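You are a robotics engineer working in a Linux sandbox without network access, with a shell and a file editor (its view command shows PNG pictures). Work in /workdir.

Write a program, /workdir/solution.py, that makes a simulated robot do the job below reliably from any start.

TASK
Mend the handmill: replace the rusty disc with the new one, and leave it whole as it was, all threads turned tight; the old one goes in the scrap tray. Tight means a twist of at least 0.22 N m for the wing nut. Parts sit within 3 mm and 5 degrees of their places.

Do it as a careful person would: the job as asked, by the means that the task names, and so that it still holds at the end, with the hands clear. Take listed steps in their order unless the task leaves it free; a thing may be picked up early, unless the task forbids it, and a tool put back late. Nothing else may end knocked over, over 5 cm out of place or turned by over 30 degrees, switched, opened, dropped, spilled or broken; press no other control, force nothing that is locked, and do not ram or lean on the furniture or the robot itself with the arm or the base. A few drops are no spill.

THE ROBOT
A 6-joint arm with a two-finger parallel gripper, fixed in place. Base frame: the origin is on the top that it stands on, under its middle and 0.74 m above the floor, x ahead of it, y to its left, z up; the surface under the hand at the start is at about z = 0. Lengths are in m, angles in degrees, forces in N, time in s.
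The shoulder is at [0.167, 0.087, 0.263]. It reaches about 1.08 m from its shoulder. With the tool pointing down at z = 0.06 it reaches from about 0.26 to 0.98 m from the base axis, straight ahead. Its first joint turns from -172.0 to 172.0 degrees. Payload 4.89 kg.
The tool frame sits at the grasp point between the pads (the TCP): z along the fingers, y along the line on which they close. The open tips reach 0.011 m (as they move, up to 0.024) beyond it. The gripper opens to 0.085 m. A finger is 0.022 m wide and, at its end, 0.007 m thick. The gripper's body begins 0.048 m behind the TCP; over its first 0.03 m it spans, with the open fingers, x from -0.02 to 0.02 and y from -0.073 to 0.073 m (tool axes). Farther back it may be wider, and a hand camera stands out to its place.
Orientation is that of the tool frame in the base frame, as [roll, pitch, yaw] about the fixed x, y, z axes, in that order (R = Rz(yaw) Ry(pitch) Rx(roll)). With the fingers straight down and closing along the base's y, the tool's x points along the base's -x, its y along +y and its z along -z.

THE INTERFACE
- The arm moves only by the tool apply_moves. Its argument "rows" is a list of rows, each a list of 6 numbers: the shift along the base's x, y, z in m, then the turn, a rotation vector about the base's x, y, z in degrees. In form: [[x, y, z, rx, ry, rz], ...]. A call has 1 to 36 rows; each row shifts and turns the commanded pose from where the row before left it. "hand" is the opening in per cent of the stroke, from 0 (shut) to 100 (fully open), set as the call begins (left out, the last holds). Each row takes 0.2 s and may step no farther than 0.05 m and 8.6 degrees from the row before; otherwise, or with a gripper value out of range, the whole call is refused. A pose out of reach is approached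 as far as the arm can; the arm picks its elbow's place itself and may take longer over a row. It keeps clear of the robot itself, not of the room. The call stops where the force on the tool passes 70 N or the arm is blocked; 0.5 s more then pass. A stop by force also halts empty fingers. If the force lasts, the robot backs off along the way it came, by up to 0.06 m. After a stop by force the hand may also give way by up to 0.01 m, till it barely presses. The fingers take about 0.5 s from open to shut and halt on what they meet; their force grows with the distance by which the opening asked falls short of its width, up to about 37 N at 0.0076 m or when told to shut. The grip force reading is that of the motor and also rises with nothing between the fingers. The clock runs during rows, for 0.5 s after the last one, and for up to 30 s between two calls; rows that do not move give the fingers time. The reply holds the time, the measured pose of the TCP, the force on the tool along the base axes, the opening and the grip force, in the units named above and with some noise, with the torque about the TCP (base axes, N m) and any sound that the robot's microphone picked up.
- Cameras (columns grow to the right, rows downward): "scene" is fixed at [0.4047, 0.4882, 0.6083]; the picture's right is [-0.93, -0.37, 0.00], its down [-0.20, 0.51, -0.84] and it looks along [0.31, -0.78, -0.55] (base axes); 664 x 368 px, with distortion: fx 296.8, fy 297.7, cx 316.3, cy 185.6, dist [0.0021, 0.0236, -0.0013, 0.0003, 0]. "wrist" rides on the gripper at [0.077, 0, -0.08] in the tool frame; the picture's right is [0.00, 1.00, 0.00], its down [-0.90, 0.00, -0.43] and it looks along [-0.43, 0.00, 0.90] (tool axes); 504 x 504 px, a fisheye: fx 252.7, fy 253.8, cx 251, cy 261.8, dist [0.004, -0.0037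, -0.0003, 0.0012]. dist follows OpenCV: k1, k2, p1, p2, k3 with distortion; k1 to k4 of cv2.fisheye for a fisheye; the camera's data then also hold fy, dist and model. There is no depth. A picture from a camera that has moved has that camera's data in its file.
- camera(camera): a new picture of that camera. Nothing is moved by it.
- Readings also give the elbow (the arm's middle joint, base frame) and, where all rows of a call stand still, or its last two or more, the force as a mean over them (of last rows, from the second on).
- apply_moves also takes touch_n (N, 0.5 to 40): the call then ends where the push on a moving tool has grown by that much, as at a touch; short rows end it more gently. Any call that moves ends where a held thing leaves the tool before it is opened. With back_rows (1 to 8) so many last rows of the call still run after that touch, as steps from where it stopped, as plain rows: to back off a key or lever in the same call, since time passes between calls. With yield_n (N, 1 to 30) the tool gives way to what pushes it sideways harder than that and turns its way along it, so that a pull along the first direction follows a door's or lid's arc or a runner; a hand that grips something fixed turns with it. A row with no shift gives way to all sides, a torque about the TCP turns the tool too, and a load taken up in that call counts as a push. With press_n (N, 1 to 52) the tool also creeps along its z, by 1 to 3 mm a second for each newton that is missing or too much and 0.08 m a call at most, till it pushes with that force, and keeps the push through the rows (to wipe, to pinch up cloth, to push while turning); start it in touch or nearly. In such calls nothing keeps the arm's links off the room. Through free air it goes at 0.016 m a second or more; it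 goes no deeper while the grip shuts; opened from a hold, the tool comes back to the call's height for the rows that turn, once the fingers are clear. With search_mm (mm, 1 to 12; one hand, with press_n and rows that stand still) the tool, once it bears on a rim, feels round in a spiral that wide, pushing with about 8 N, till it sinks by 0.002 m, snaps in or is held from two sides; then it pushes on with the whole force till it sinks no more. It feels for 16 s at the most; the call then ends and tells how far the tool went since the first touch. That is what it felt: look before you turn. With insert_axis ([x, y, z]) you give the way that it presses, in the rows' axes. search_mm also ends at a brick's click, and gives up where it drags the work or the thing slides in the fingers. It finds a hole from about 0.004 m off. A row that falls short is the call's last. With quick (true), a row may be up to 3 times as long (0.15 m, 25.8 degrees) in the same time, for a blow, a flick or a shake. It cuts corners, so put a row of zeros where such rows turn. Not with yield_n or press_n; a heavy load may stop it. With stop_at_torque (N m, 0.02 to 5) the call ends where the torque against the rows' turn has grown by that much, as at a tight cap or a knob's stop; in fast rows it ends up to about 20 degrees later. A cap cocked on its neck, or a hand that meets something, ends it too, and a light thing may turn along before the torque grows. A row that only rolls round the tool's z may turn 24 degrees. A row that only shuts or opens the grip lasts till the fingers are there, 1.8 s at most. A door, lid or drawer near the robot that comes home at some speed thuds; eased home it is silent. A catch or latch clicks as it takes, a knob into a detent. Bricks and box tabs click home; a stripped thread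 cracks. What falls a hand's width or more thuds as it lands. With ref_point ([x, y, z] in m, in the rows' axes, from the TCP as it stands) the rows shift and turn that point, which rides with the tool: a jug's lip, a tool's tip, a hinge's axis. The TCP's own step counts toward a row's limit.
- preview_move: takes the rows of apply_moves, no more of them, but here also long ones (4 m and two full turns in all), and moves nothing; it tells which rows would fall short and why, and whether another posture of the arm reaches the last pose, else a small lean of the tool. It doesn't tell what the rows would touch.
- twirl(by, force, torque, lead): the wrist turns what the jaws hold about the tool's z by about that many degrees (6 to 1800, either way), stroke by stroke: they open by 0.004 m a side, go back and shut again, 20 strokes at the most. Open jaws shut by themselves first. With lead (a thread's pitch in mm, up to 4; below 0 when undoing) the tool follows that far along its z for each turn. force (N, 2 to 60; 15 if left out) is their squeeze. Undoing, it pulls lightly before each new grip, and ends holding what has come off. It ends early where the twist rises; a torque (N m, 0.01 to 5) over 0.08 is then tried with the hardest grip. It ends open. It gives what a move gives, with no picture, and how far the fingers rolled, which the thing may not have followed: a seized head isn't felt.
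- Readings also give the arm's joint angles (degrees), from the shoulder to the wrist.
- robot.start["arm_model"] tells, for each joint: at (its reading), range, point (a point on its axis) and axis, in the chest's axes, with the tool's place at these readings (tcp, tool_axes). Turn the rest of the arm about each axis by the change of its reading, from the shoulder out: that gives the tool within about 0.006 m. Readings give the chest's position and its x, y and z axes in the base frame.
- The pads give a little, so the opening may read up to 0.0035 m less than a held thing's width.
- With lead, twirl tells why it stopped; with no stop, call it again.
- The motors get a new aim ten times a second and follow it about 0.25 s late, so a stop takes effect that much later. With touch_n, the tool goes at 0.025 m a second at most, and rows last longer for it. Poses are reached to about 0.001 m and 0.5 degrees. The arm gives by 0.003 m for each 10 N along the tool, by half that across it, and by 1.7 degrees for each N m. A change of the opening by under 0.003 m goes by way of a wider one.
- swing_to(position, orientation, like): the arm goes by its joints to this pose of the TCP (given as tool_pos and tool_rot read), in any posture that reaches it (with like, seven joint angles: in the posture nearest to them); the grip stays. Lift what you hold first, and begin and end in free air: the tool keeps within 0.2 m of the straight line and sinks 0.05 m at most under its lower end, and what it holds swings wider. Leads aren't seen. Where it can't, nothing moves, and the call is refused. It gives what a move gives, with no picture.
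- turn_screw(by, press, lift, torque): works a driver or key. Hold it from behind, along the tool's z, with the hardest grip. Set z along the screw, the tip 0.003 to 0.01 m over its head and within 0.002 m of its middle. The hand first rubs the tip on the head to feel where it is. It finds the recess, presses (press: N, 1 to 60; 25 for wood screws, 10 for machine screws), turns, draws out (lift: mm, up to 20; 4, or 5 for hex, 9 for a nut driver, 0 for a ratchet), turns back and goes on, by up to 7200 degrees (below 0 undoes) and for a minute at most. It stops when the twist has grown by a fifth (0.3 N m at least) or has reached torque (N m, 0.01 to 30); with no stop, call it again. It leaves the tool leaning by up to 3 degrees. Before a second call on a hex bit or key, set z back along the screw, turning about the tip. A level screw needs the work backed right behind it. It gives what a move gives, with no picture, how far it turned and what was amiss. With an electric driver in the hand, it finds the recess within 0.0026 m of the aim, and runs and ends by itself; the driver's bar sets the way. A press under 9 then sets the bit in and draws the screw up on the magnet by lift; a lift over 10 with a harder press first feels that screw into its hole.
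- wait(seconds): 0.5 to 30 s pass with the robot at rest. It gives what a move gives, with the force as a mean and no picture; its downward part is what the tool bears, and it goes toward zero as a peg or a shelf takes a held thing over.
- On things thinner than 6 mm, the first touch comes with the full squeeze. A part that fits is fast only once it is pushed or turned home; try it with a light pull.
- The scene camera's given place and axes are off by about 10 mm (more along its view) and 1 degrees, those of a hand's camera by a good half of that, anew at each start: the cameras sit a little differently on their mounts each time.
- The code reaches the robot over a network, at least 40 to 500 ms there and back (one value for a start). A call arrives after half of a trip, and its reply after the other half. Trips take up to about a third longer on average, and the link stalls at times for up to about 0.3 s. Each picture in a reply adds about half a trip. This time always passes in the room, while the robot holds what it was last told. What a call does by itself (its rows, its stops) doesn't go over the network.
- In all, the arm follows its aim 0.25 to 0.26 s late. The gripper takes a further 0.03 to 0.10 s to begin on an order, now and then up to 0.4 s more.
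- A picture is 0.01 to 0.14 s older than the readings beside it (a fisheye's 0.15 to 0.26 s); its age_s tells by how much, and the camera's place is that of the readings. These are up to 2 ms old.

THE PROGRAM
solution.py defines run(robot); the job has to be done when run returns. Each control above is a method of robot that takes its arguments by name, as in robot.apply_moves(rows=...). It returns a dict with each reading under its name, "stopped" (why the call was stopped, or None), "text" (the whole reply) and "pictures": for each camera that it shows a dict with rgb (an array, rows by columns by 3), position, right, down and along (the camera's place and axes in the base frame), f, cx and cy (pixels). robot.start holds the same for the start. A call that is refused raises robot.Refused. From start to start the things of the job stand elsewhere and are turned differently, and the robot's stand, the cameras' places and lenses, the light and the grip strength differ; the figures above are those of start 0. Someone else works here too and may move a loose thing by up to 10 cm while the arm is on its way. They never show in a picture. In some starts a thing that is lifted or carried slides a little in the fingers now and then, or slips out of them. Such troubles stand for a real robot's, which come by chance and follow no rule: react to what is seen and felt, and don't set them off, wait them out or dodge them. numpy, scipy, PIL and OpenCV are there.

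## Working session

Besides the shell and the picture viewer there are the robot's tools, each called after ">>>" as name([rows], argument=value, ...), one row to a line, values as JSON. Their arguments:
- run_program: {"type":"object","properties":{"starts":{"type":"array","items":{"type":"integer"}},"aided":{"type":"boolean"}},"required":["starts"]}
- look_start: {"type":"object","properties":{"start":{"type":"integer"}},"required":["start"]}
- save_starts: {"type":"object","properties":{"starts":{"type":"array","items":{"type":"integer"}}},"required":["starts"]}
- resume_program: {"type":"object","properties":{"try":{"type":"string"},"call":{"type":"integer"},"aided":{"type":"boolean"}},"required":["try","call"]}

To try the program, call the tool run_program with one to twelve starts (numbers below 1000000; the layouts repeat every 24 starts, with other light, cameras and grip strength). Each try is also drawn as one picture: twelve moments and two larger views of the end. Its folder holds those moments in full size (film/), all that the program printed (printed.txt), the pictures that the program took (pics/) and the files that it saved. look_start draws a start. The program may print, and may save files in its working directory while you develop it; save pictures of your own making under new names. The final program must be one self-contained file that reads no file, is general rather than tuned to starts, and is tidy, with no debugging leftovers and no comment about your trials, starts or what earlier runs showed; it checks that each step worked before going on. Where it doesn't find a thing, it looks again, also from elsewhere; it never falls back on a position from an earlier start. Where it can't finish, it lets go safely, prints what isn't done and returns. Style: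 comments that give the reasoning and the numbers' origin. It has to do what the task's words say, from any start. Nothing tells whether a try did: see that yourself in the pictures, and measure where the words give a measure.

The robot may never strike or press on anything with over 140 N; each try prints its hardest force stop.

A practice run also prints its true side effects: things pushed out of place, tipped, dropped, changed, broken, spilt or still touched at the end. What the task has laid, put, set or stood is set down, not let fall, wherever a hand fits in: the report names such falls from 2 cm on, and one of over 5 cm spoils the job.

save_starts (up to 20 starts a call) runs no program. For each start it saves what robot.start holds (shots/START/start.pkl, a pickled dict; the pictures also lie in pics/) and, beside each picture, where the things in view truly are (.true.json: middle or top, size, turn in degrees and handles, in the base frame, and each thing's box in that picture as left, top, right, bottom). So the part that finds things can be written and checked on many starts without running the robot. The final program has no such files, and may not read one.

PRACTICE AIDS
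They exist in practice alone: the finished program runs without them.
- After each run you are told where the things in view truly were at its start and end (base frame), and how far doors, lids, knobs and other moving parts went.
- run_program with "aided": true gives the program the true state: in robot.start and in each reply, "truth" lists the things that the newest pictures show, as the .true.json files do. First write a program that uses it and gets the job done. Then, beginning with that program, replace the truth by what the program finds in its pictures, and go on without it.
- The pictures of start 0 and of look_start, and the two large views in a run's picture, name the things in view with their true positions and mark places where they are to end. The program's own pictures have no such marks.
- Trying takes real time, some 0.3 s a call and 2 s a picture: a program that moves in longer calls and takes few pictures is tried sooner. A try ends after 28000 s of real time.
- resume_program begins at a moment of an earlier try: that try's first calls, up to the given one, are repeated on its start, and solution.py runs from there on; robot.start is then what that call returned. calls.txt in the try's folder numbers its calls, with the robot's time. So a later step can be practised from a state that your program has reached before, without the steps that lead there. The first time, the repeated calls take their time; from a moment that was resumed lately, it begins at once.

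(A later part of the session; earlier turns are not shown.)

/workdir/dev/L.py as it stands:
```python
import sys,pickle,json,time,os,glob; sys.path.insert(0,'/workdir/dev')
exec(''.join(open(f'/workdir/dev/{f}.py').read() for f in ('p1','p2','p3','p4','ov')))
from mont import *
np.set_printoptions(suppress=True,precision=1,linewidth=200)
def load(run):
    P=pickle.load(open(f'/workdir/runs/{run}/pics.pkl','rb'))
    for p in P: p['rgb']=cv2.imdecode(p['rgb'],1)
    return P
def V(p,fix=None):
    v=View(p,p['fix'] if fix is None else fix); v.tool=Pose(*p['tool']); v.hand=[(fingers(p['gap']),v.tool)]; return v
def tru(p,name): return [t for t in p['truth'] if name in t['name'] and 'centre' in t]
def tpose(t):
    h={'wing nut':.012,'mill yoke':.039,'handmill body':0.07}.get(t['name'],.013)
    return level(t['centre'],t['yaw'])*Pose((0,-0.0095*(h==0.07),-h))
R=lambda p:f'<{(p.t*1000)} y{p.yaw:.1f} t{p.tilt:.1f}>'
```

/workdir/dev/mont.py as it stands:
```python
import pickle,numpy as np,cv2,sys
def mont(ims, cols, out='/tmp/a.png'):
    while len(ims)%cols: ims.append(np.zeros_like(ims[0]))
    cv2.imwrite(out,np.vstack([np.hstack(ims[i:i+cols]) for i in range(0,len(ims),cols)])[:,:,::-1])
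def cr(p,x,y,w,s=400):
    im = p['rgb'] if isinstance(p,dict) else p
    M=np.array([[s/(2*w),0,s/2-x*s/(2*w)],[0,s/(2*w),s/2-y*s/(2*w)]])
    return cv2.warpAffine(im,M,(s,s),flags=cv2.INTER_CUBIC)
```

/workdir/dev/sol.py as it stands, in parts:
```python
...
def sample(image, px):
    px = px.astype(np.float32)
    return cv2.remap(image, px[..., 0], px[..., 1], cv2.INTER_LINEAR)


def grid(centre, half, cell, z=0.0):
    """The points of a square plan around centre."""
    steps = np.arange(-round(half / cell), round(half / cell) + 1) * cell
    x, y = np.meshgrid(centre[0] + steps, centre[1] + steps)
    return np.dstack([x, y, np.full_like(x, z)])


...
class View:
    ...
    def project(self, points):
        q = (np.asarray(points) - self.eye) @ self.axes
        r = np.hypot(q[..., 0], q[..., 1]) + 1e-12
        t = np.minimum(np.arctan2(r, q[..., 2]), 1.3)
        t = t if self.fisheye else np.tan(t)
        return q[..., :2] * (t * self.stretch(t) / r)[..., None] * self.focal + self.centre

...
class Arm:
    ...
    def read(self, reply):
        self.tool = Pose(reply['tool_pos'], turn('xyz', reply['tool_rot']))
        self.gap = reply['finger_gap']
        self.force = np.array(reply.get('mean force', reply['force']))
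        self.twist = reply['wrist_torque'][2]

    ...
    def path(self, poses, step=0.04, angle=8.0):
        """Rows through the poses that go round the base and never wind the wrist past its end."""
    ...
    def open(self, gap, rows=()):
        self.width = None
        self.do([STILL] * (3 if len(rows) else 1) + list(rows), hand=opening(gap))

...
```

```bash
cd /workdir; for s in 12 21; do echo == $s; cut -c1-420 runs/023_start$s/log.txt; done
```

```text
== 12
  #1 1s survey.open n1 dz0.0 rz0 hand=100 -> [ 292.6 -434.3  343.1] j-77.6 F[-0.1  0.1 -0.2] T[0.01, 0.0, -0.01] g85.1/0 
1s find_mill:  <488.0 -108.0 0.0 y-80.0 t0.0>
  #3 5s survey.look_round.travel n14 dz-13.1 rz98  -> [ 487.8 -107.5  329.8] j-130.0 F[ 0.3  0.5 -0.4] T[0.01, 0.02, -0.03] g85.1/0 
  #6 9s survey.look_round.travel n12 dz0.1 rz-85  -> [ 487.8 -108.   329.9] j-45.3 F[0.3 0.2 0. ] T[0.01, -0.01, 0.02] g85.1/0 
  #9 13s survey.look_round.travel n13 dz0.0 rz-90  -> [ 487.7 -108.   330.8] j44.8 F[ 0.5 -1.  -0.4] T[-0.01, 0.02, -0.02] g85.1/0 
  #12 17s survey.look_round.travel n12 dz-0.2 rz-85  -> [ 487.7 -108.1  330.4] j129.8 F[ 0.  -0.1  0. ] T[0.03, -0.01, 0.0] g85.1/0 
  #15 20s survey.look_round.travel n6 dz-30.1 rz15  -> [ 488.5 -259.4  300. ] j100.2 F[0.4 0.  0.8] T[0.01, -0.01, -0.03] g85.1/0 
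  #18 27s survey.look_round.travel n26 dz0.0 rz200  -> [ 488.7 -259.4  299.6] j-100.3 F[ 0.4 -0.3 -0.3] T[0.04, 0.0, 0.03] g85.1/0 
  #21 30s survey.look_round.travel n11 dz-29.9 rz53  -> [428.2  48.9 267.9] j-120.0 F[-0.3  0.2 -0.6] T[-0.01, 0.02, -0.01] g85.1/0 the upper arm leant on something, up to 66 N hardest press of base, trunk or arm so far: 65 N
  #24 33s survey.look_round.travel n16 dz0.5 rz-120  -> [428.   49.4 268.1] j-77.8 F[-0.4 -0.9 -0.8] T[0.01, 0.03, 0.02] g85.1/0 the upper arm leant on something, up to 73 N hardest press of base, trunk or arm so far: 71 N stops so far: 1 stopped in row 7: the arm was blocked (upper arm on something outside); the commanded pose is now the measured one
  #25 35s survey.look_round.travel n4 dz10.0 rz0 touch=15 -> [456.9  53.1 278.1] j-76.2 F[ 0.8 -0.2  1.4] T[0.03, 0.0, -0.02] g85.1/0 the upper arm leant on something, up to 19 N hardest press of base, trunk or arm so far: 71 N stops so far: 1
  #27 40s survey.look_round.travel n13 dz-8.1 rz-78  -> [435.2  40.2 267.6] j-1.0 F[1.4 0.  0.6] T[-0.01, 0.02, 0.04] g85.1/0 the upper arm leant on something, up to 88 N hardest press of base, trunk or arm so far: 87 N stops so far: 2 stopped in row 13: the arm was blocked (upper arm on something outside); the commanded pose is now the measured one
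  #28 42s survey.look_round.travel n4 dz10.0 rz0 touch=15 -> [465.8  43.4 277.2] j0.6 F[ 0.8 -0.2 -0.4] T[0.03, -0.01, 0.02] g85.1/0 hardest press of base, trunk or arm so far: 87 N stops so far: 2
  #30 43s survey.look_round.travel n2 dz-7.6 rz0  -> [429.4  49.4 269.1] j-0.3 F[-0.4  0.   0.4] T[0.02, 0.03, -0.01] g85.1/0 the upper arm leant on something, up to 62 N hardest press of base, trunk or arm so far: 87 N stops so far: 2
  #33 50s survey.look_round.travel n20 dz0.2 rz-120  -> [437.5  41.8 267.7] j118.6 F[ 0.1 -0.6  0.5] T[-0.01, 0.01, 0.01] g85.1/0 the upper arm leant on something, up to 54 N hardest press of base, trunk or arm so far: 87 N stops so far: 3 stopped in row 20: the arm was blocked (upper arm on something outside); the commanded pose is now the measured one
50s survey RAISED Stuck something is in the way of the arm
  #34 51s withdraw.open n1 dz0.0 rz0 hand=100 -> [437.5  41.9 267.7] j118.6 F[-0.1  0.   0. ] T[-0.01, 0.04, -0.02] g85.1/0 hardest press of base, trunk or arm so far: 87 N stops so far: 3
  #35 52s withdraw n3 dz32.3 rz4  -> [528.7  52.4 299.6] j118.7 F[ 0.4 -0.5 -0.3] T[0.0, 0.04, -0.01] g85.1/0 hardest press of base, trunk or arm so far: 87 N stops so far: 3
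52s withdraw:  
== 21
  #1 1s survey.open n1 dz0.0 rz0 hand=100 -> [522.6 202.5 311.5] j8.3 F[-0.  -0.  -0.3] T[0.0, 0.0, 0.0] g85.1/0 
1s find_mill:  <464.0 -144.0 0.0 y-80.0 t0.0>
  #3 6s survey.look_round.travel n22 dz18.5 rz-168  -> [ 463.5 -143.9  331.3] j129.7 F[ 0.1  0.9 -0.5] T[-0.01, 0.02, 0.01] g85.1/0 
  #6 10s survey.look_round.travel n12 dz-0.3 rz85  -> [ 463.8 -143.7  330.5] j45.0 F[-0.1 -0.1 -0.2] T[-0.02, 0.02, 0.01] g85.1/0 
  #9 14s survey.look_round.travel n13 dz-0.1 rz90  -> [ 463.9 -143.6  330.6] j-45.4 F[ 0.4  0.1 -0.8] T[-0.02, 0.02, 0.0] g85.1/0 
  #12 17s survey.look_round.travel n12 dz-0.1 rz85  -> [ 464.  -143.4  330.2] j-130.1 F[-0.5  0.9 -0.2] T[0.01, -0.01, -0.03] g85.1/0 
  #15 20s survey.look_round.travel n7 dz-30.1 rz-42  -> [ 463.2 -267.5  300.3] j-100.0 F[ 0.1 -0.2  0.5] T[-0.01, 0.01, -0.02] g85.1/0 
  #18 26s survey.look_round.travel n26 dz-0.1 rz-200  -> [ 463.9 -267.7  300.5] j99.7 F[ 0.2 -0.4  0.1] T[0.02, 0.0, -0.04] g85.1/0 
  #21 30s survey.look_round.travel n11 dz-30.1 rz16  -> [428.3  48.9 268.8] j120.0 F[ 0.1 -0.3  0.2] T[-0.01, 0.0, 0.01] g85.1/0 the upper arm leant on something, up to 66 N hardest press of base, trunk or arm so far: 65 N
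  #24 34s survey.look_round.travel n16 dz0.3 rz120  -> [427.8  48.8 268.8] j-0.4 F[ 0.  -0.1 -0.9] T[0.0, 0.04, -0.01] g85.1/0 the upper arm leant on something, up to 67 N hardest press of base, trunk or arm so far: 67 N
  #27 36s survey.look_round.travel n16 dz0.3 rz120  -> [428.4  48.9 268.4] j-9.0 F[-0.5 -0.1 -0.1] T[-0.01, 0.01, -0.01] g85.1/0 the upper arm leant on something, up to 75 N hardest press of base, trunk or arm so far: 75 N stops so far: 1 stopped in row 3: the arm was blocked (upper arm on something outside); the commanded pose is now the measured one
  #28 38s survey.look_round.travel n4 dz10.0 rz0 touch=15 -> [457.8  53.4 278.6] j-7.3 F[-0.8 -0.1 -0.6] T[-0.02, -0.01, -0.01] g85.1/0 the upper arm leant on something, up to 9 N hardest press of base, trunk or arm so far: 75 N stops so far: 1
  #30 43s survey.look_round.travel n18 dz-8.4 rz111  -> [437.4  40.2 268.1] j-121.5 F[ 0.2 -0.8  0. ] T[-0.01, 0.02, 0.03] g85.1/0 the upper arm leant on something, up to 40 N hardest press of base, trunk or arm so far: 75 N stops so far: 2 stopped in row 18: the arm was blocked (upper arm on something outside); the commanded pose is now the measured one
  #31 45s survey.look_round.travel n4 dz10.0 rz0 touch=15 -> [466.9  43.3 277.7] j-119.9 F[0.3 0.2 0.3] T[0.0, 0.02, -0.01] g85.1/0 hardest press of base, trunk or arm so far: 75 N stops so far: 2
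  #33 47s survey.look_round.travel n3 dz-8.1 rz-0  -> [438.1  40.5 268.3] j-121.4 F[ 0.2 -0.9 -0.4] T[-0.03, 0.04, 0.02] g85.1/0 the upper arm leant on something, up to 26 N hardest press of base, trunk or arm so far: 75 N stops so far: 3 stopped in row 3: the arm was blocked (upper arm on something outside); the commanded pose is now the measured one
47s survey RAISED Stuck something is in the way of the arm
  #34 48s withdraw.open n1 dz0.0 rz0 hand=100 -> [438.1  40.5 268.3] j-121.4 F[-0.1  0.3 -0.1] T[0.03, 0.0, 0.01] g85.1/0 hardest press of base, trunk or arm so far: 75 N stops so far: 3
  #35 49s withdraw n3 dz31.7 rz4  -> [527.6  50.7 300.7] j-121.1 F[-0.3  0.2 -1.2] T[0.0, -0.01, -0.06] g85.1/0 hardest press of base, trunk or arm so far: 75 N stops so far: 3
49s withdraw:  
```

```bash
cd /workdir; sed -n '/fit_part: yoke True/,/screw_on: wing/p' runs/023_start4/log.txt | cut -c1-260; cat runs/023_start4/printed.txt
```

```text
438s fit_part: yoke True
438s move: yoke 
  #267 440s locate_mill.look_at.travel n4 dz10.2 rz21  -> [458.6  43.4 219.8] j-80.7 F[-0.9  0.4  0.4] T[-0.03, 0.01, 0.02] g0.0/25 
  #270 442s locate_mill.look_at.travel n3 dz0.0 rz1  -> [398.8  76.4 220.1] j-78.4 F[ 1.   0.  -0.1] T[-0.02, 0.01, -0.06] g0.0/25 
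    fit <399.1 3.2 0.0 y-43.1 t0.0> 0.59
442s locate_mill: <399.1 3.2 0.0 y-43.1 t0.0> err [ 0.6  0.1 -0. ] -0.1
  #273 445s locate.look_at.travel n11 dz-18.6 rz0  -> [519.7 277.8 200.7] j-51.7 F[-0.4  0.   0.7] T[-0.01, 0.02, 0.0] g0.0/26 
  #276 447s locate.look_at.travel n4 dz0.2 rz-0  -> [595.  246.9 201.6] j-56.8 F[-0.6 -0.4 -0.1] T[-0.03, 0.0, 0.01] g0.0/25 
447s make_out: <534.6 206.7 -2.3 y83.5 t0.0> 0.95
447s locate: wing nut <534.6 206.7 -2.3 y83.5 t0.0> err [ 0.6  0.7 -2.3] yaw 0.5 truetilt 0
  #280 452s take.close_on.travel n19 dz-148.2 rz-75 hand=70.6 -> [534.  207.7  52.9] j15.2 F[ 0.5 -0.8  0.4] T[0.01, -0.04, -0.02] g60.4/0 
  #281 454s take.close_on.feel_down n7 dz-30.0 rz0 touch=5 -> [534.7 206.8  24. ] j15.1 F[0.1 0.3 0.3] T[0.0, 0.0, -0.01] g60.4/0 
  #282 456s take.close_on.grip n3 dz0.0 rz0 hand=35.3 -> [534.7 206.8  24.1] j15.1 F[-0.4 -0.1  0.2] T[-0.01, 0.03, 0.01] g41.5/31 
456s close_on: wing nut True
  #283 457s take n4 dz30.0 rz0  -> [534.3 206.8  53.4] j15.1 F[-0.1  0.3 -0.7] T[-0.03, -0.02, -0.01] g41.5/30 
457s take: wing nut True
  #285 465s screw_on.start_thread.travel n32 dz132.3 rz159  -> [351.4  47.5 186.4] j-170.4 F[-1.1 -0.3  0.6] T[-0.03, 0.01, -0.01] g41.5/31 
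465s sits_well: wing nut True held <0.1 0.0 24.3 y90.0 t180.0> share 0.73 held:err [-0.5  0.5 -0.9] yaw -0.5 truetilt 2
  #287 466s screw_on.start_thread.weigh n3 dz0.0 rz0  -> [351.5  47.5 186.5] j-170.4 F[-0.1  0.2 -0.1] T[-0.02, 0.0, -0.03] g41.5/31 
  #288 467s screw_on.start_thread n1 dz0.0 rz0  -> [352.1  46.6 186.5] j-170.5 F[-0.4  0.3 -0.4] T[0.0, 0.04, -0.04] g41.5/30 
  #289 470s screw_on.start_thread.feel_down n11 dz-30.4 rz0 touch=3 -> [352.5  46.5 162.8] j-170.5 F[-0.4  0.3 -0.5] T[0.0, 0.01, -0.02] g41.5/30 stopped in row 10: TOUCH
  #290 476s screw_on.start_thread n3 dz0.0 rz0 press=8 searc=3 -> [351.6  46.4 159. ] j-170.4 F[0.2 0.1 6.6] T[-0.01, 0.05, 0.0] g41.5/30 the tool went since the first touch: [-0.0001, 0.0, -0.0003] stopped in row 3: it sank and bears again, or is held from tw
  #291 481s screw_on.start_thread n23 dz0.0 rz-340 press=5 stop_=0.2 -> [351.8  46.6 157.7] j169.9 F[-1.2 -0.5  6.7] T[-0.01, 0.02, 0.06] g41.5/30 
  #292 482s screw_on.start_thread n4 dz4.5 rz0  -> [351.8  46.6 157.7] j170.1 F[ 3.  -0.7 -8.5] T[-0.03, -0.05, -0.04] g41.5/30 
482s start_thread: wing nut True
  #293 487s screw_on.fork.straddle.open n16 dz-6.2 rz255 hand=65.9 -> [352.   47.  154.4] j-84.5 F[0.5 0.2 0.4] T[0.01, -0.01, -0.04] g56.6/0 
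  #294 488s screw_on.fork n3 dz0.0 rz0 hand=25.9 -> [352.   46.9 154.3] j-84.3 F[ 0.1 -0.2  0.1] T[-0.01, 0.01, 0.0] g22.6/0 
  #295 492s screw_on.run_down n17 dz0.0 rz-255 stop_=0.2 -> [352.   46.8 154.1] j169.5 F[ 0.1  0.5 -0.1] T[0.0, 0.0, 0.0] g22.3/1 
492s run_down:  False
  #296 496s screw_on.fork.straddle.open n13 dz0.0 rz202 hand=65.9 -> [351.7  46.7 153.9] j-32.0 F[-0.6 -0.8 -0.4] T[-0.02, 0.0, 0.01] g55.5/0 
  #297 497s screw_on.fork n3 dz0.0 rz0 hand=25.9 -> [351.8  46.6 154.1] j-32.1 F[ 0.   0.1 -0.1] T[0.0, 0.0, 0.04] g21.9/0 
  #298 501s screw_on.run_down n14 dz0.0 rz-202 stop_=0.2 -> [351.7  46.5 154.2] j169.3 F[-0.3 -0.3 -0.6] T[0.01, -0.03, 0.07] g21.9/1 
501s run_down:  False
  #299 504s screw_on.fork.straddle.open n13 dz0.0 rz202 hand=65.9 -> [352.1  46.7 154.7] j-32.4 F[-0.1  0.4 -0.2] T[0.0, 0.03, 0.02] g56.2/0 
  #300 506s screw_on.fork n3 dz0.0 rz0 hand=25.9 -> [352.2  46.7 154.7] j-32.4 F[ 0.1 -0.1 -0.1] T[0.02, -0.02, 0.02] g22.0/0 
  #301 509s screw_on.run_down n14 dz0.0 rz-202 stop_=0.2 -> [352.1  46.6 154. ] j169.6 F[ 0.9 -0.2  0.1] T[0.01, 0.0, 0.05] g22.4/1 
509s run_down:  False
  #302 513s screw_on.fork.straddle.open n13 dz0.0 rz202 hand=65.9 -> [351.6  46.5 154.6] j-32.7 F[-0.2 -1.4 -0.3] T[-0.02, -0.04, -0.01] g56.4/0 
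  #303 514s screw_on.fork n3 dz0.0 rz0 hand=25.9 -> [352.4  47.  154.5] j-32.3 F[ 0.  -0.1  0.1] T[0.0, 0.01, 0.01] g22.2/0 
  #304 518s screw_on.run_down n14 dz0.0 rz-202 stop_=0.2 -> [352.3  46.8 154.3] j169.3 F[ 0.5 -0.7  0.5] T[-0.03, -0.01, 0.04] g22.8/0 
518s run_down:  False
  #305 521s screw_on.fork.straddle.open n13 dz0.0 rz202 hand=65.9 -> [352.3  46.7 154.4] j-33.0 F[-0.2  0.5  1.3] T[0.02, -0.01, 0.02] g56.8/0 
  #306 523s screw_on.fork n3 dz0.0 rz0 hand=25.9 -> [352.3  46.7 154.4] j-32.8 F[ 0.1 -0.2 -0.2] T[0.0, 0.02, 0.01] g21.7/0 
  #307 526s screw_on.run_down n14 dz0.0 rz-202 stop_=0.2 -> [352.4  46.8 154.2] j169.3 F[ 0.1 -0.1  0.9] T[0.03, 0.02, 0.05] g22.0/1 
526s run_down:  False
  #308 530s screw_on.fork.straddle.open n13 dz0.0 rz202 hand=65.9 -> [351.6  46.4 154.6] j-32.9 F[-0.4  0.   0.8] T[-0.02, -0.06, 0.02] g55.8/0 
  #309 531s screw_on.fork n3 dz0.0 rz0 hand=25.9 -> [351.9  46.4 154.6] j-32.2 F[0.1 0.1 0.1] T[0.02, -0.01, 0.03] g21.8/0 
  #310 535s screw_on.run_down n14 dz0.0 rz-202 stop_=0.2 -> [352.   46.4 154.6] j169.0 F[-1.   0.3  0.6] T[-0.03, -0.02, 0.01] g22.5/1 
535s run_down:  False
  #311 538s screw_on.fork.straddle.open n13 dz0.0 rz202 hand=65.9 -> [352.5  46.8 154.9] j-32.8 F[-0.5  0.  -0.8] T[-0.01, 0.03, 0.0] g56.0/0 
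  #312 540s screw_on.fork n3 dz0.0 rz0 hand=25.9 -> [352.5  46.8 154.9] j-32.6 F[ 0.  -0.  -0.2] T[-0.01, -0.03, 0.0] g21.7/0 
  #313 543s screw_on.run_down n14 dz0.0 rz-202 stop_=0.2 -> [352.   46.7 154.5] j169.5 F[-0.3  0.3  0. ] T[0.01, -0.02, 0.02] g22.9/1 
543s run_down:  False
  #314 546s screw_on.fork.straddle.open n13 dz0.0 rz202 hand=65.9 -> [352.6  46.5 155.1] j-32.5 F[0.6 0.3 0.8] T[0.02, 0.0, 0.02] g56.2/0 
  #315 548s screw_on.fork n3 dz0.0 rz0 hand=25.9 -> [352.7  46.5 155.1] j-32.4 F[-0.   0.1 -0.2] T[0.01, -0.01, 0.01] g22.6/0 
  #316 551s screw_on.run_down n14 dz0.0 rz-202 stop_=0.2 -> [351.9  46.6 154.2] j169.1 F[ 0.7 -0.3  1. ] T[0.01, 0.03, 0.02] g23.0/1 
551s run_down:  False
  #317 555s screw_on.fork.straddle.open n13 dz0.0 rz202 hand=65.9 -> [352.2  46.6 154.4] j-33.0 F[-0.3 -0.1  0.1] T[0.0, 0.03, -0.02] g55.7/0 
  #318 556s screw_on.fork n3 dz0.0 rz0 hand=25.9 -> [351.9  46.6 154.2] j-32.9 F[-0.2  0.1  0.1] T[-0.02, 0.02, -0.02] g21.5/0 
  #319 560s screw_on.run_down n14 dz0.0 rz-202 stop_=0.2 -> [351.6  46.4 154.2] j169.3 F[-0.4 -0.6  0.2] T[-0.01, 0.0, 0.03] g22.1/1 
560s run_down:  False
  #320 563s screw_on.fork.straddle.open n13 dz0.0 rz202 hand=65.9 -> [351.9  46.5 154.2] j-32.9 F[-0.1  0.7 -0.5] T[-0.01, 0.0, 0.01] g56.3/0 
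  #321 565s screw_on.fork n3 dz0.0 rz0 hand=25.9 -> [351.9  46.6 154.1] j-32.8 F[-0.  -0.2  0.2] T[0.01, 0.04, 0.0] g21.9/0 
  #322 568s screw_on.run_down n14 dz0.0 rz-202 stop_=0.2 -> [351.9  46.6 154. ] j158.8 F[ 1.4 -0.8  0.7] T[-0.03, -0.01, -0.01] g20.4/0 stopped in row 14: the torque grew by the amount asked; the commanded pose is now the measured one
  #323 570s screw_on.run_down n1 dz0.0 rz-3  -> [351.9  46.6 153.9] j162.0 F[-0.2 -0.4 -0.3] T[0.0, 0.0, 0.06] g22.4/0 
  #324 571s screw_on.run_down n1 dz0.0 rz-3  -> [352.   46.6 153.9] j164.6 F[ 0.1 -0.7  0.4] T[-0.01, 0.05, 0.3] g23.8/6 
  #325 572s screw_on.run_down n1 dz0.0 rz-3  -> [352.1  46.7 153.9] j167.0 F[ 0.6 -0.2  0.8] T[-0.01, 0.01, 0.44] g24.0/7 
572s run_down:  False
  #326 575s screw_on.fork.straddle.open n13 dz2.0 rz203 hand=65.9 -> [352.   46.9 156.7] j-34.5 F[0.2 0.  0.7] T[0.0, -0.01, -0.01] g56.5/0 
  #327 577s screw_on.fork n3 dz0.0 rz0 hand=25.9 -> [352.   46.9 156.7] j-34.3 F[ 0.1 -0.1 -0.2] T[0.02, -0.02, 0.01] g22.2/0 
  #328 578s screw_on.run_down n14 dz0.0 rz-204 stop_=0.2 -> [352.   46.8 156.5] j-9.3 F[-0.5  0.3  0.8] T[-0.01, 0.0, 0.01] g20.0/0 stopped in row 4: the torque grew by the amount asked; the commanded pose is now the measured one
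  #329 580s screw_on.run_down n1 dz0.0 rz-3  -> [352.   46.8 156.5] j-6.5 F[-0.6  0.5 -0.1] T[-0.02, 0.0, 0.03] g21.9/0 
  #330 580s screw_on.run_down n1 dz0.0 rz-3  -> [352.1  46.8 156.5] j-3.3 F[ 0.2  0.1 -0.6] T[0.0, -0.01, 0.0] g21.9/0 
  #331 582s screw_on.run_down n1 dz0.0 rz-3  -> [351.9  46.8 156.4] j-0.6 F[-0.7 -0.3  0.2] T[0.02, 0.01, 0.14] g23.4/4 
  #332 582s screw_on.run_down n1 dz0.0 rz-3  -> [351.9  46.8 156.3] j1.7 F[-0.5 -1.4  0.7] T[0.04, -0.01, 0.44] g24.2/8 
  #333 584s screw_on.run_down n1 dz0.0 rz-3  -> [352.1  46.8 156.2] j4.7 F[ 1.6 -1.6 -0.1] T[-0.09, 0.17, 0.68] g25.7/15 
584s run_down:  True
  #334 585s screw_on.let_go.open n1 dz0.0 rz0 hand=68.2 -> [352.1  46.8 156.2] j5.6 F[ 0.  -0.3 -0.2] T[0.02, -0.01, 0.01] g57.6/0 
  #335 586s screw_on.let_go n3 dz45.0 rz0  -> [351.7  47.  201.4] j5.7 F[ 0.  -0.3  0.2] T[-0.02, 0.01, 0.02] g57.6/0 
586s screw_on: wing nut True
The mill is mended.
t 753.0 calls 427
```

View /workdir/runs/023_start12/film.png

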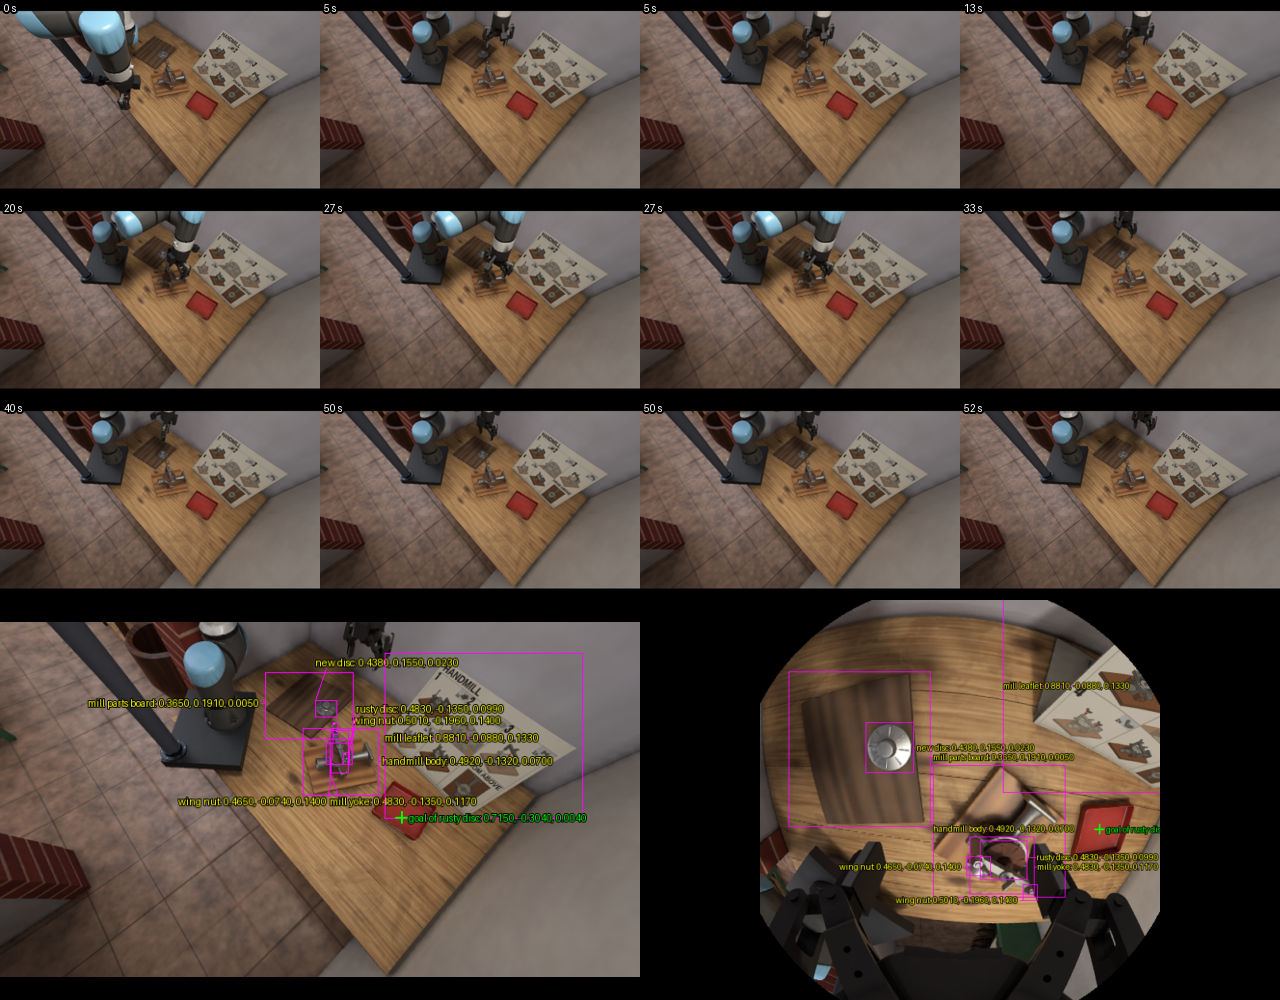

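```bash
cd /workdir; grep -l "leant" runs/02[1-3]*/log.txt; for f in $(grep -l "leant" runs/02[1-3]*/log.txt); do echo $f; grep "leant" $f | cut -c1-230 | head -4; done; python3 - <<'E'
import pickle,numpy as np
np.set_printoptions(precision=3,suppress=True)
for s in (0,12,21,4,13,1):
    d=pickle.load(open(f'/workdir/shots/{s}/start.pkl','rb'))
    m=d['arm_model']
    print(s,d['tool_pos'],d['joint angles'],d['elbow'])
    if s in(0,12):
        for k in ('at','range','point','axis'): print(k,m[k])
E
```

```text
runs/022_start7/log.txt
runs/023_start12/log.txt
runs/023_start21/log.txt
runs/022_start7/log.txt
  #222 424s take.close_on.travel n18 dz-129.9 rz61 hand=58.8 -> [399.7 163.7 223.2] j-81.7 F[0.3 0.  0. ] T[0.01, -0.01, -0.02] g50.8/0 the upper arm leant on something, up to 100 N hardest press of base, trunk or arm so far: 99 N
runs/023_start12/log.txt
  #21 30s survey.look_round.travel n11 dz-29.9 rz53  -> [428.2  48.9 267.9] j-120.0 F[-0.3  0.2 -0.6] T[-0.01, 0.02, -0.01] g85.1/0 the upper arm leant on something, up to 66 N hardest press of base, trunk or arm so far: 65 N
  #24 33s survey.look_round.travel n16 dz0.5 rz-120  -> [428.   49.4 268.1] j-77.8 F[-0.4 -0.9 -0.8] T[0.01, 0.03, 0.02] g85.1/0 the upper arm leant on something, up to 73 N hardest press of base, trunk or arm so far: 71 N stops s
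  #25 35s survey.look_round.travel n4 dz10.0 rz0 touch=15 -> [456.9  53.1 278.1] j-76.2 F[ 0.8 -0.2  1.4] T[0.03, 0.0, -0.02] g85.1/0 the upper arm leant on something, up to 19 N hardest press of base, trunk or arm so far: 71 N st
  #27 40s survey.look_round.travel n13 dz-8.1 rz-78  -> [435.2  40.2 267.6] j-1.0 F[1.4 0.  0.6] T[-0.01, 0.02, 0.04] g85.1/0 the upper arm leant on something, up to 88 N hardest press of base, trunk or arm so far: 87 N stops so f
runs/023_start21/log.txt
  #21 30s survey.look_round.travel n11 dz-30.1 rz16  -> [428.3  48.9 268.8] j120.0 F[ 0.1 -0.3  0.2] T[-0.01, 0.0, 0.01] g85.1/0 the upper arm leant on something, up to 66 N hardest press of base, trunk or arm so far: 65 N
  #24 34s survey.look_round.travel n16 dz0.3 rz120  -> [427.8  48.8 268.8] j-0.4 F[ 0.  -0.1 -0.9] T[0.0, 0.04, -0.01] g85.1/0 the upper arm leant on something, up to 67 N hardest press of base, trunk or arm so far: 67 N
  #27 36s survey.look_round.travel n16 dz0.3 rz120  -> [428.4  48.9 268.4] j-9.0 F[-0.5 -0.1 -0.1] T[-0.01, 0.01, -0.01] g85.1/0 the upper arm leant on something, up to 75 N hardest press of base, trunk or arm so far: 75 N stops s
  #28 38s survey.look_round.travel n4 dz10.0 rz0 touch=15 -> [457.8  53.4 278.6] j-7.3 F[-0.8 -0.1 -0.6] T[-0.02, -0.01, -0.01] g85.1/0 the upper arm leant on something, up to 9 N hardest press of base, trunk or arm so far: 75 N s
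0 [0.439, -0.2531, 0.4012] [-50.8, -7.3, 0.0, 103.4, 96.1, 90.0, -50.8] [0.0277, 0.0452, 0.6859]
at [-50.84, -7.32, 0.0, 103.37, 96.05, 90.0, -50.84]
range [[-170.0, 170.0], [-95.0, 112.0], [0.0, 0.0], [2.0, 164.0], [-66.0, 273.0], [-170.0, 170.0], [-175.0, 175.0]]
point [[0.06, 0.0, 0.0], [0.167, 0.0871, 0.0], [0.167, 0.0871, 0.0], [0.0312, 0.0464, 0.4216], [0.2774, -0.2559, 0.3803], [0.3759, -0.1756, 0.3803], [0.439, -0.2532, 0.2803]]
axis [[0.0, 0.0, 1.0], [0.7754, 0.6315, 0.0], [0.0, 0.0, 0.0], [0.7754, 0.6315, 0.0], [-0.7754, -0.6315, 0.0], [-0.6315, 0.7754, 0.0], [0.0, 0.0, -1.0]]
12 [0.2927, -0.4342, 0.3431] [-77.6, -0.6, 0.0, 105.8, 105.2, 90.0, -77.6] [0.0644, 0.0021, 0.6899]
at [-77.62, -0.58, 0.0, 105.77, 105.2, 90.01, -77.63]
range [[-170.0, 170.0], [-95.0, 112.0], [0.0, 0.0], [2.0, 164.0], [-66.0, 273.0], [-170.0, 170.0], [-175.0, 175.0]]
point [[0.06, 0.0, 0.0], [0.1948, 0.0296, 0.0], [0.1948, 0.0296, 0.0], [0.0659, 0.0057, 0.425], [0.147, -0.3638, 0.3223], [0.2711, -0.3365, 0.3223], [0.2925, -0.4342, 0.2223]]
axis [[0.0, 0.0, 1.0], [0.9767, 0.2145, 0.0], [0.0, 0.0, 0.0], [0.9767, 0.2145, 0.0], [-0.9767, -0.2145, 0.0], [-0.2145, 0.9767, -0.0002], [-0.0001, -0.0002, -1.0]]
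21 [0.5226, 0.2027, 0.3115] [8.3, 2.5, 0.0, 107.5, 110.0, 90.0, 8.3] [0.0747, 0.0093, 0.6863]
4 [0.4379, -0.2874, 0.4072] [-53.7, -4.7, 0.0, 100.2, 95.5, 90.0, -53.7] [0.0428, 0.0315, 0.6843]
13 [0.4999, -0.2128, 0.3778] [-41.7, -2.2, 0.0, 102.2, 100.0, 90.0, -41.8] [0.0506, 0.0179, 0.6877]
1 [0.3957, -0.221, 0.305] [-52.8, -12.3, 0.0, 121.9, 109.6, 90.0, -52.9] [0.0108, 0.0746, 0.6781]
```

```bash
cd /workdir; ls runs/023_start12/film | head -30; cat > /tmp/a.py <<'E'
exec(open('/workdir/dev/L.py').read())
ims=[]
for run in ('023_start12','023_start21','022_start7'):
    fs=sorted(glob.glob(f'runs/{run}/film/*'))
    fs=[f for f in fs if 'wrist' not in f]
    for k in ((7,8) if '023' in run else (0,8)):
        ims.append(cv2.resize(cv2.imread(fs[k])[...,::-1],(830,460)))
mont(ims,2,'/workdir/pics/lean.png')
E
python3 /tmp/a.py
```

```text
00_0s.png
01_5s.png
02_5s.png
03_13s.png
04_20s.png
05_27s.png
06_27s.png
07_33s.png
08_40s.png
09_50s.png
10_50s.png
11_52s.png
```

View /workdir/pics/lean.png

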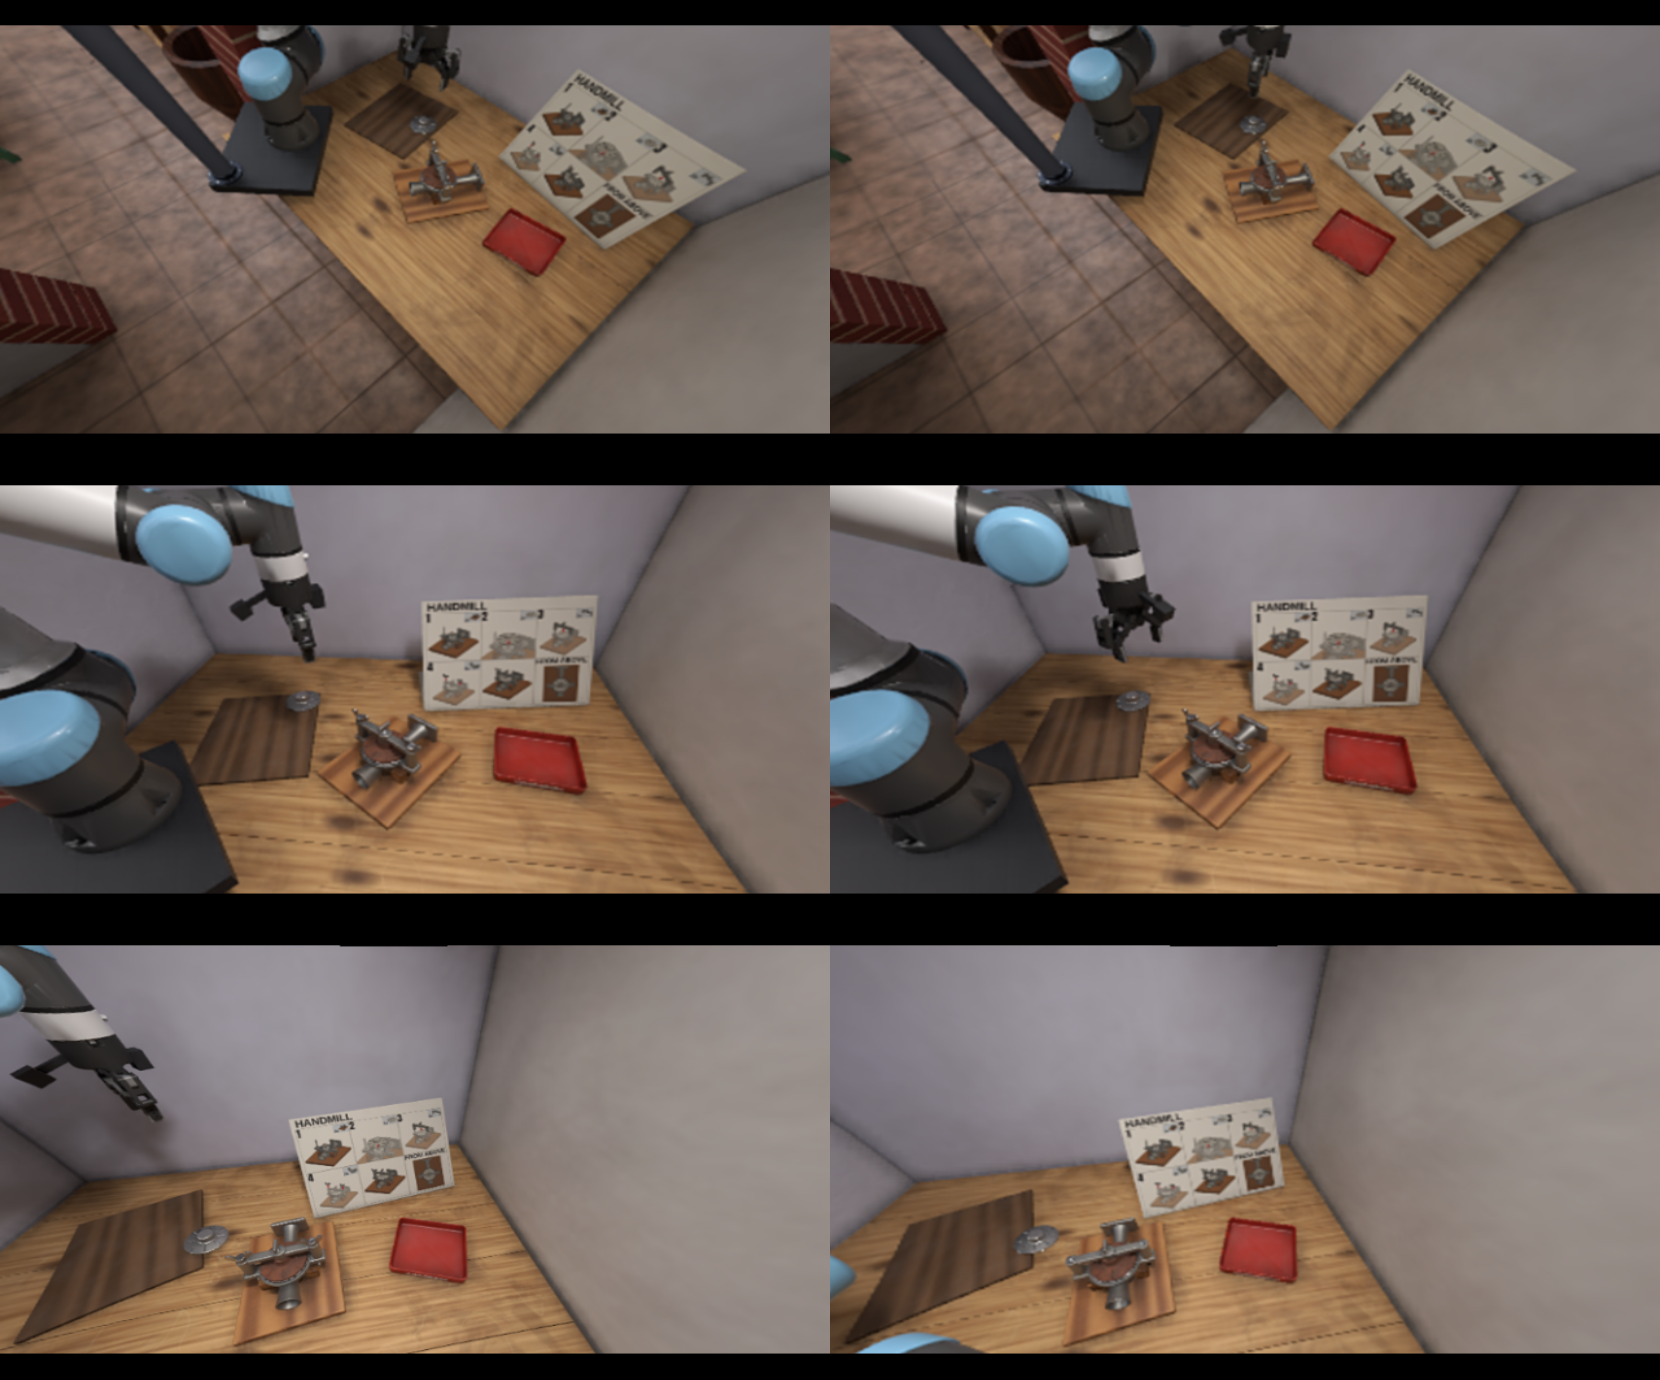

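```bash
cd /workdir; cat > /tmp/a.py <<'E'
exec(open('/workdir/dev/L.py').read())
ims=[]
for s in range(24):
    run=[r for r in (f'023_start{s}',f'022_start{s}') if os.path.exists('runs/'+r)]
    if not run: continue
    P=load(run[0]); P=[p for p in P if 'survey' in p['tag']]
    g=grid((0.3,0),0.8,0.004)
    tot=0;w=0
    for p in P:
        v=V(p); px=v.project(g); c=sample(v.clear,px)[...,None]*(np.linalg.norm(px-v.centre,axis=2)<250)[...,None]
        tot=tot+sample(p['rgb'].astype('f4'),px)*c; w=w+c
    im=(tot/np.maximum(w,1e-3)).astype('u1')
    im=np.ascontiguousarray(im)
    c=(int((0.06+0.5)/0.004),200)
    cv2.circle(im,c,int(0.234/0.004),(0,255,0),1); cv2.circle(im,c,2,(0,255,0),-1)
    im=np.ascontiguousarray(im[::-1]); cv2.putText(im,str(s),(5,25),0,0.9,(255,255,0),2)
    ims.append(cv2.resize(im,(330,330),interpolation=cv2.INTER_AREA))
mont(ims,6,'/workdir/pics/plans.png')
E
python3 /tmp/a.py
```

```text
(no output)
```

View /workdir/pics/plans.png

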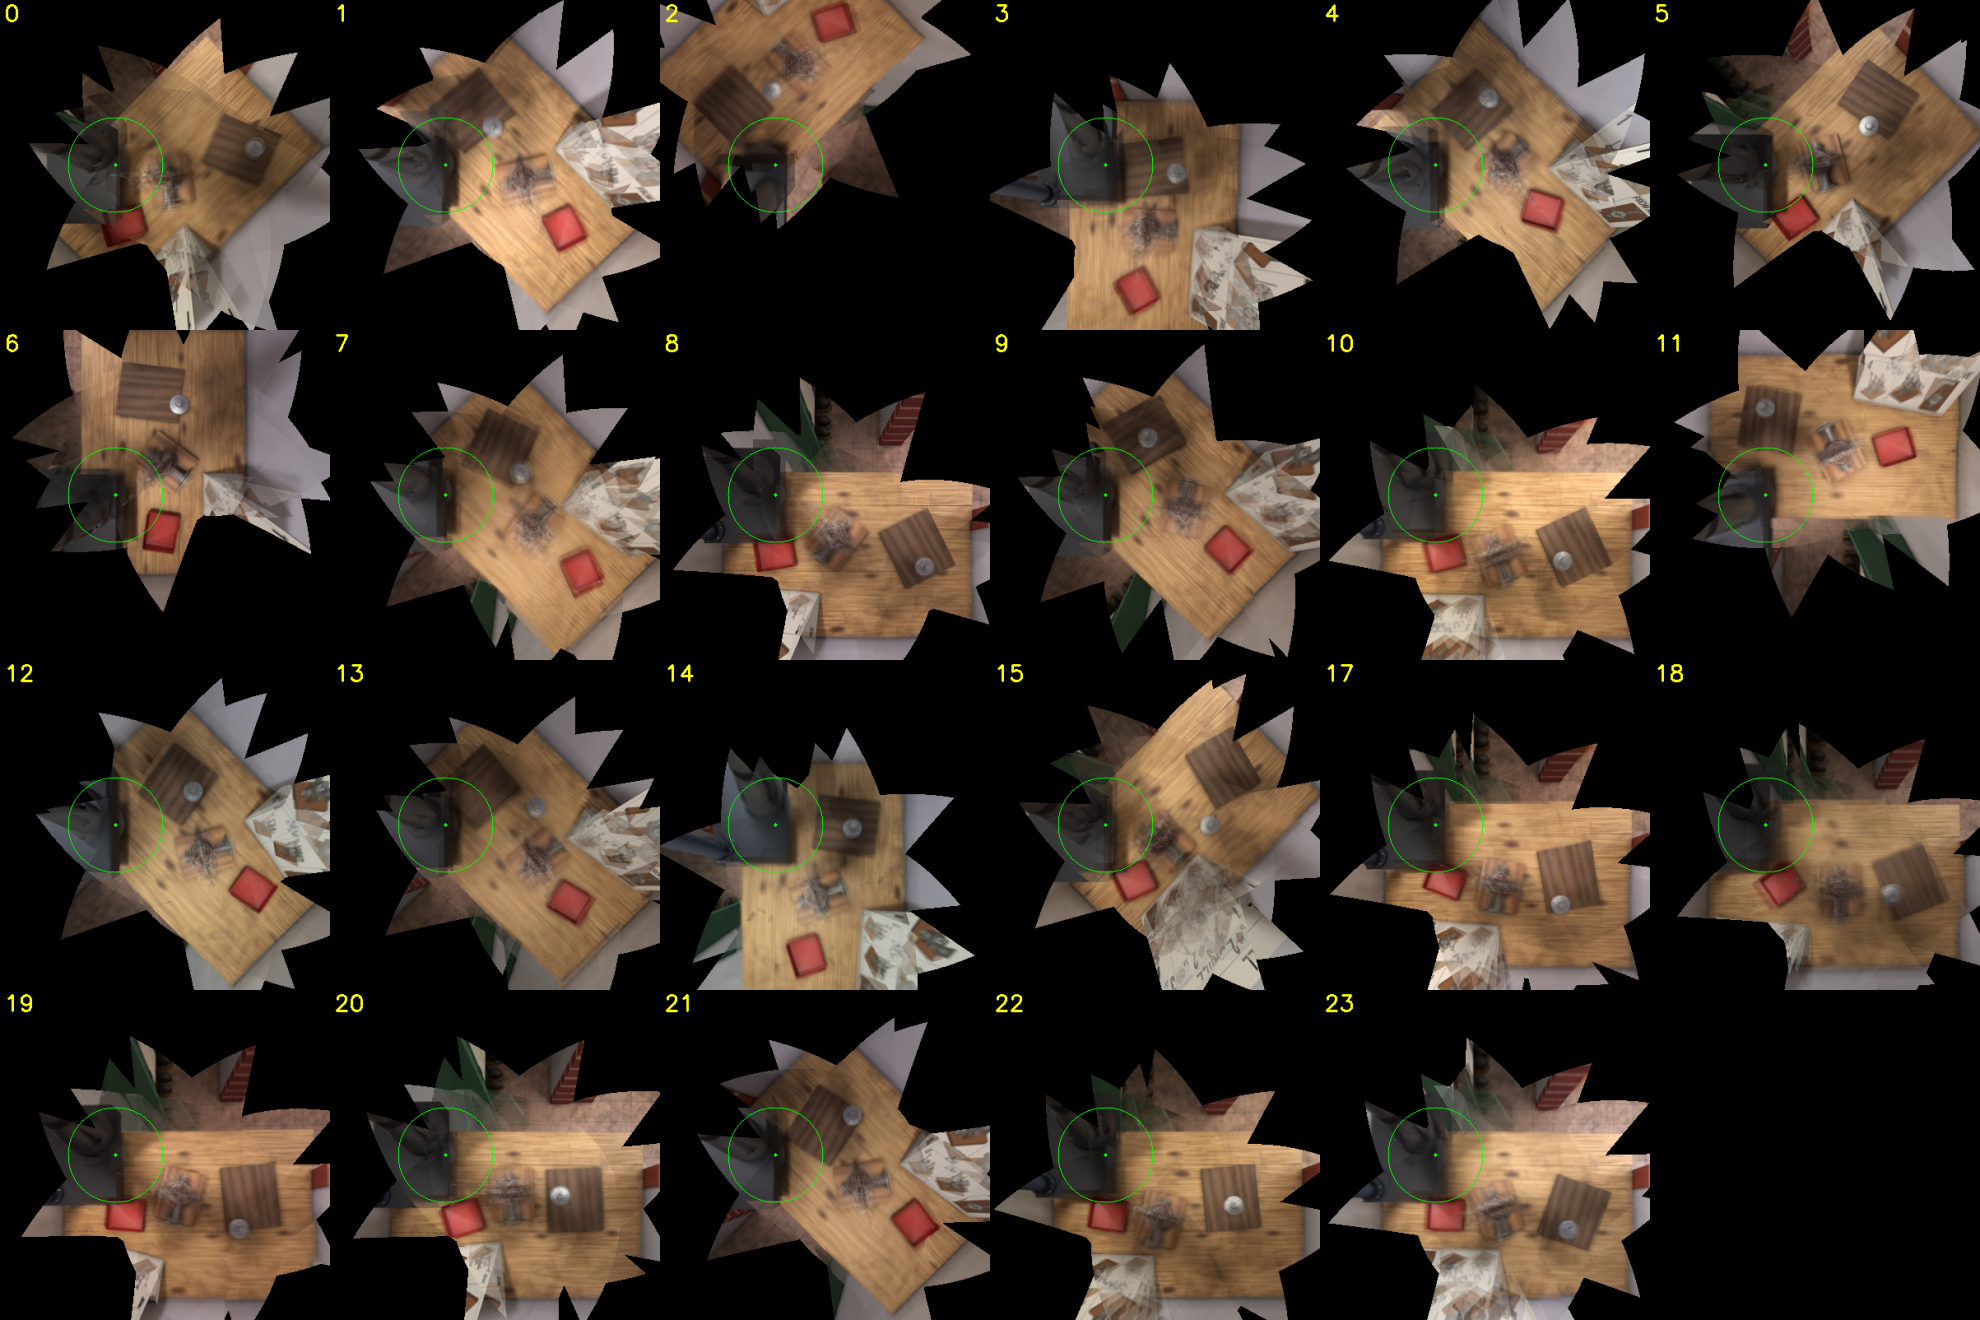

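```bash
cd /workdir; grep -B8 -A4 "leant" runs/022_start7/log.txt | cut -c1-400; grep -h "free_place" runs/022_start7/log.txt runs/023_start{1,4,9,13}/log.txt
```

```text
  #209 410s locate_mill.look_at.travel n14 dz86.2 rz2  -> [ 549.8 -123.5  219.7] j-83.0 F[0.  0.2 0. ] T[-0.01, 0.0, 0.0] g48.0/0 
  #212 413s locate_mill.look_at.travel n4 dz0.1 rz-0  -> [485.1 -79.7 219.2] j-82.1 F[-0.3  0.  -0.3] T[0.03, 0.02, 0.02] g48.0/0 
    fit <482.7 -150.6 0.0 y-38.9 t0.0> 0.53
413s locate_mill: <482.7 -150.6 0.0 y-38.9 t0.0> err [-0.3 -0.2  0. ] 0.1
  #215 417s locate.look_at.travel n11 dz-16.3 rz33  -> [469.4 166.5 201.8] j-81.9 F[ 0.  -0.5  0.4] T[-0.01, 0.02, 0.0] g48.0/0 
  #218 419s locate.look_at.travel n4 dz0.4 rz0  -> [387.9 172.4 204. ] j-79.8 F[ 0.7 -0.5  0. ] T[0.03, -0.01, 0.01] g48.0/0 
419s make_out: <426.3 106.1 7.6 y12.6 t9.4> 1.00
419s locate: new disc <426.3 106.1 7.6 y12.6 t9.4> err [-0.7  0.4 -0.6] yaw 0.6 truetilt 10
  #222 424s take.close_on.travel n18 dz-129.9 rz61 hand=58.8 -> [399.7 163.7 223.2] j-81.7 F[0.3 0.  0. ] T[0.01, -0.01, -0.02] g50.8/0 the upper arm leant on something, up to 100 N hardest press of base, trunk or arm so far: 99 N stops so far: 1 stopped in row 3: the arm was blocked (upper arm on something outside); the commanded pose is now the measured one
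  #223 426s take.close_on.travel n4 dz10.0 rz0 touch=15 -> [426.5 177.4 233.3] j-80.0 F[0.2 0.9 0.7] T[-0.04, -0.02, 0.02] g50.8/0 hardest press of base, trunk or arm so far: 99 N stops so far: 1
  #225 430s take.close_on.travel n17 dz-159.5 rz61 hand=58.8 -> [428.9 106.6  70.9] j-149.0 F[-0.4  0.6  0.1] T[0.0, 0.0, 0.02] g50.8/0 hardest press of base, trunk or arm so far: 99 N stops so far: 1
  #226 432s take.close_on.feel_down n7 dz-30.0 rz0 touch=5 -> [427.9 107.   43. ] j-148.9 F[ 0.7 -0.5  0.3] T[-0.01, 0.04, 0.01] g50.8/0 hardest press of base, trunk or arm so far: 99 N stops so far: 1
  #227 434s take.close_on.grip n3 dz0.0 rz0 hand=23.5 -> [427.9 107.   43.4] j-149.0 F[-0.1 -0.   1. ] T[0.02, 0.01, -0.03] g31.8/42 hardest press of base, trunk or arm so far: 99 N stops so far: 1
183s free_place: [ 435. -391.    0.]
329s free_place: [ 305. -321.    0.]
358s free_place: [345. 279.  10.]
159s free_place: [458. 173.   0.]
288s free_place: [ 368. -307.    0.]
313s free_place: [443. 338.   0.]
368s free_place: [443. 338.   0.]
163s free_place: [535. 207.   0.]
293s free_place: [ 400. -243.    0.]
318s free_place: [ 585. -418.    0.]
150s free_place: [ 459. -325.    0.]
278s free_place: [434. 165.   0.]
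301s free_place: [ 554. -460.    0.]
182s free_place: [ 470. -417.    0.]
327s free_place: [ 300. -317.    0.]
358s free_place: [480. 268.   0.]
```

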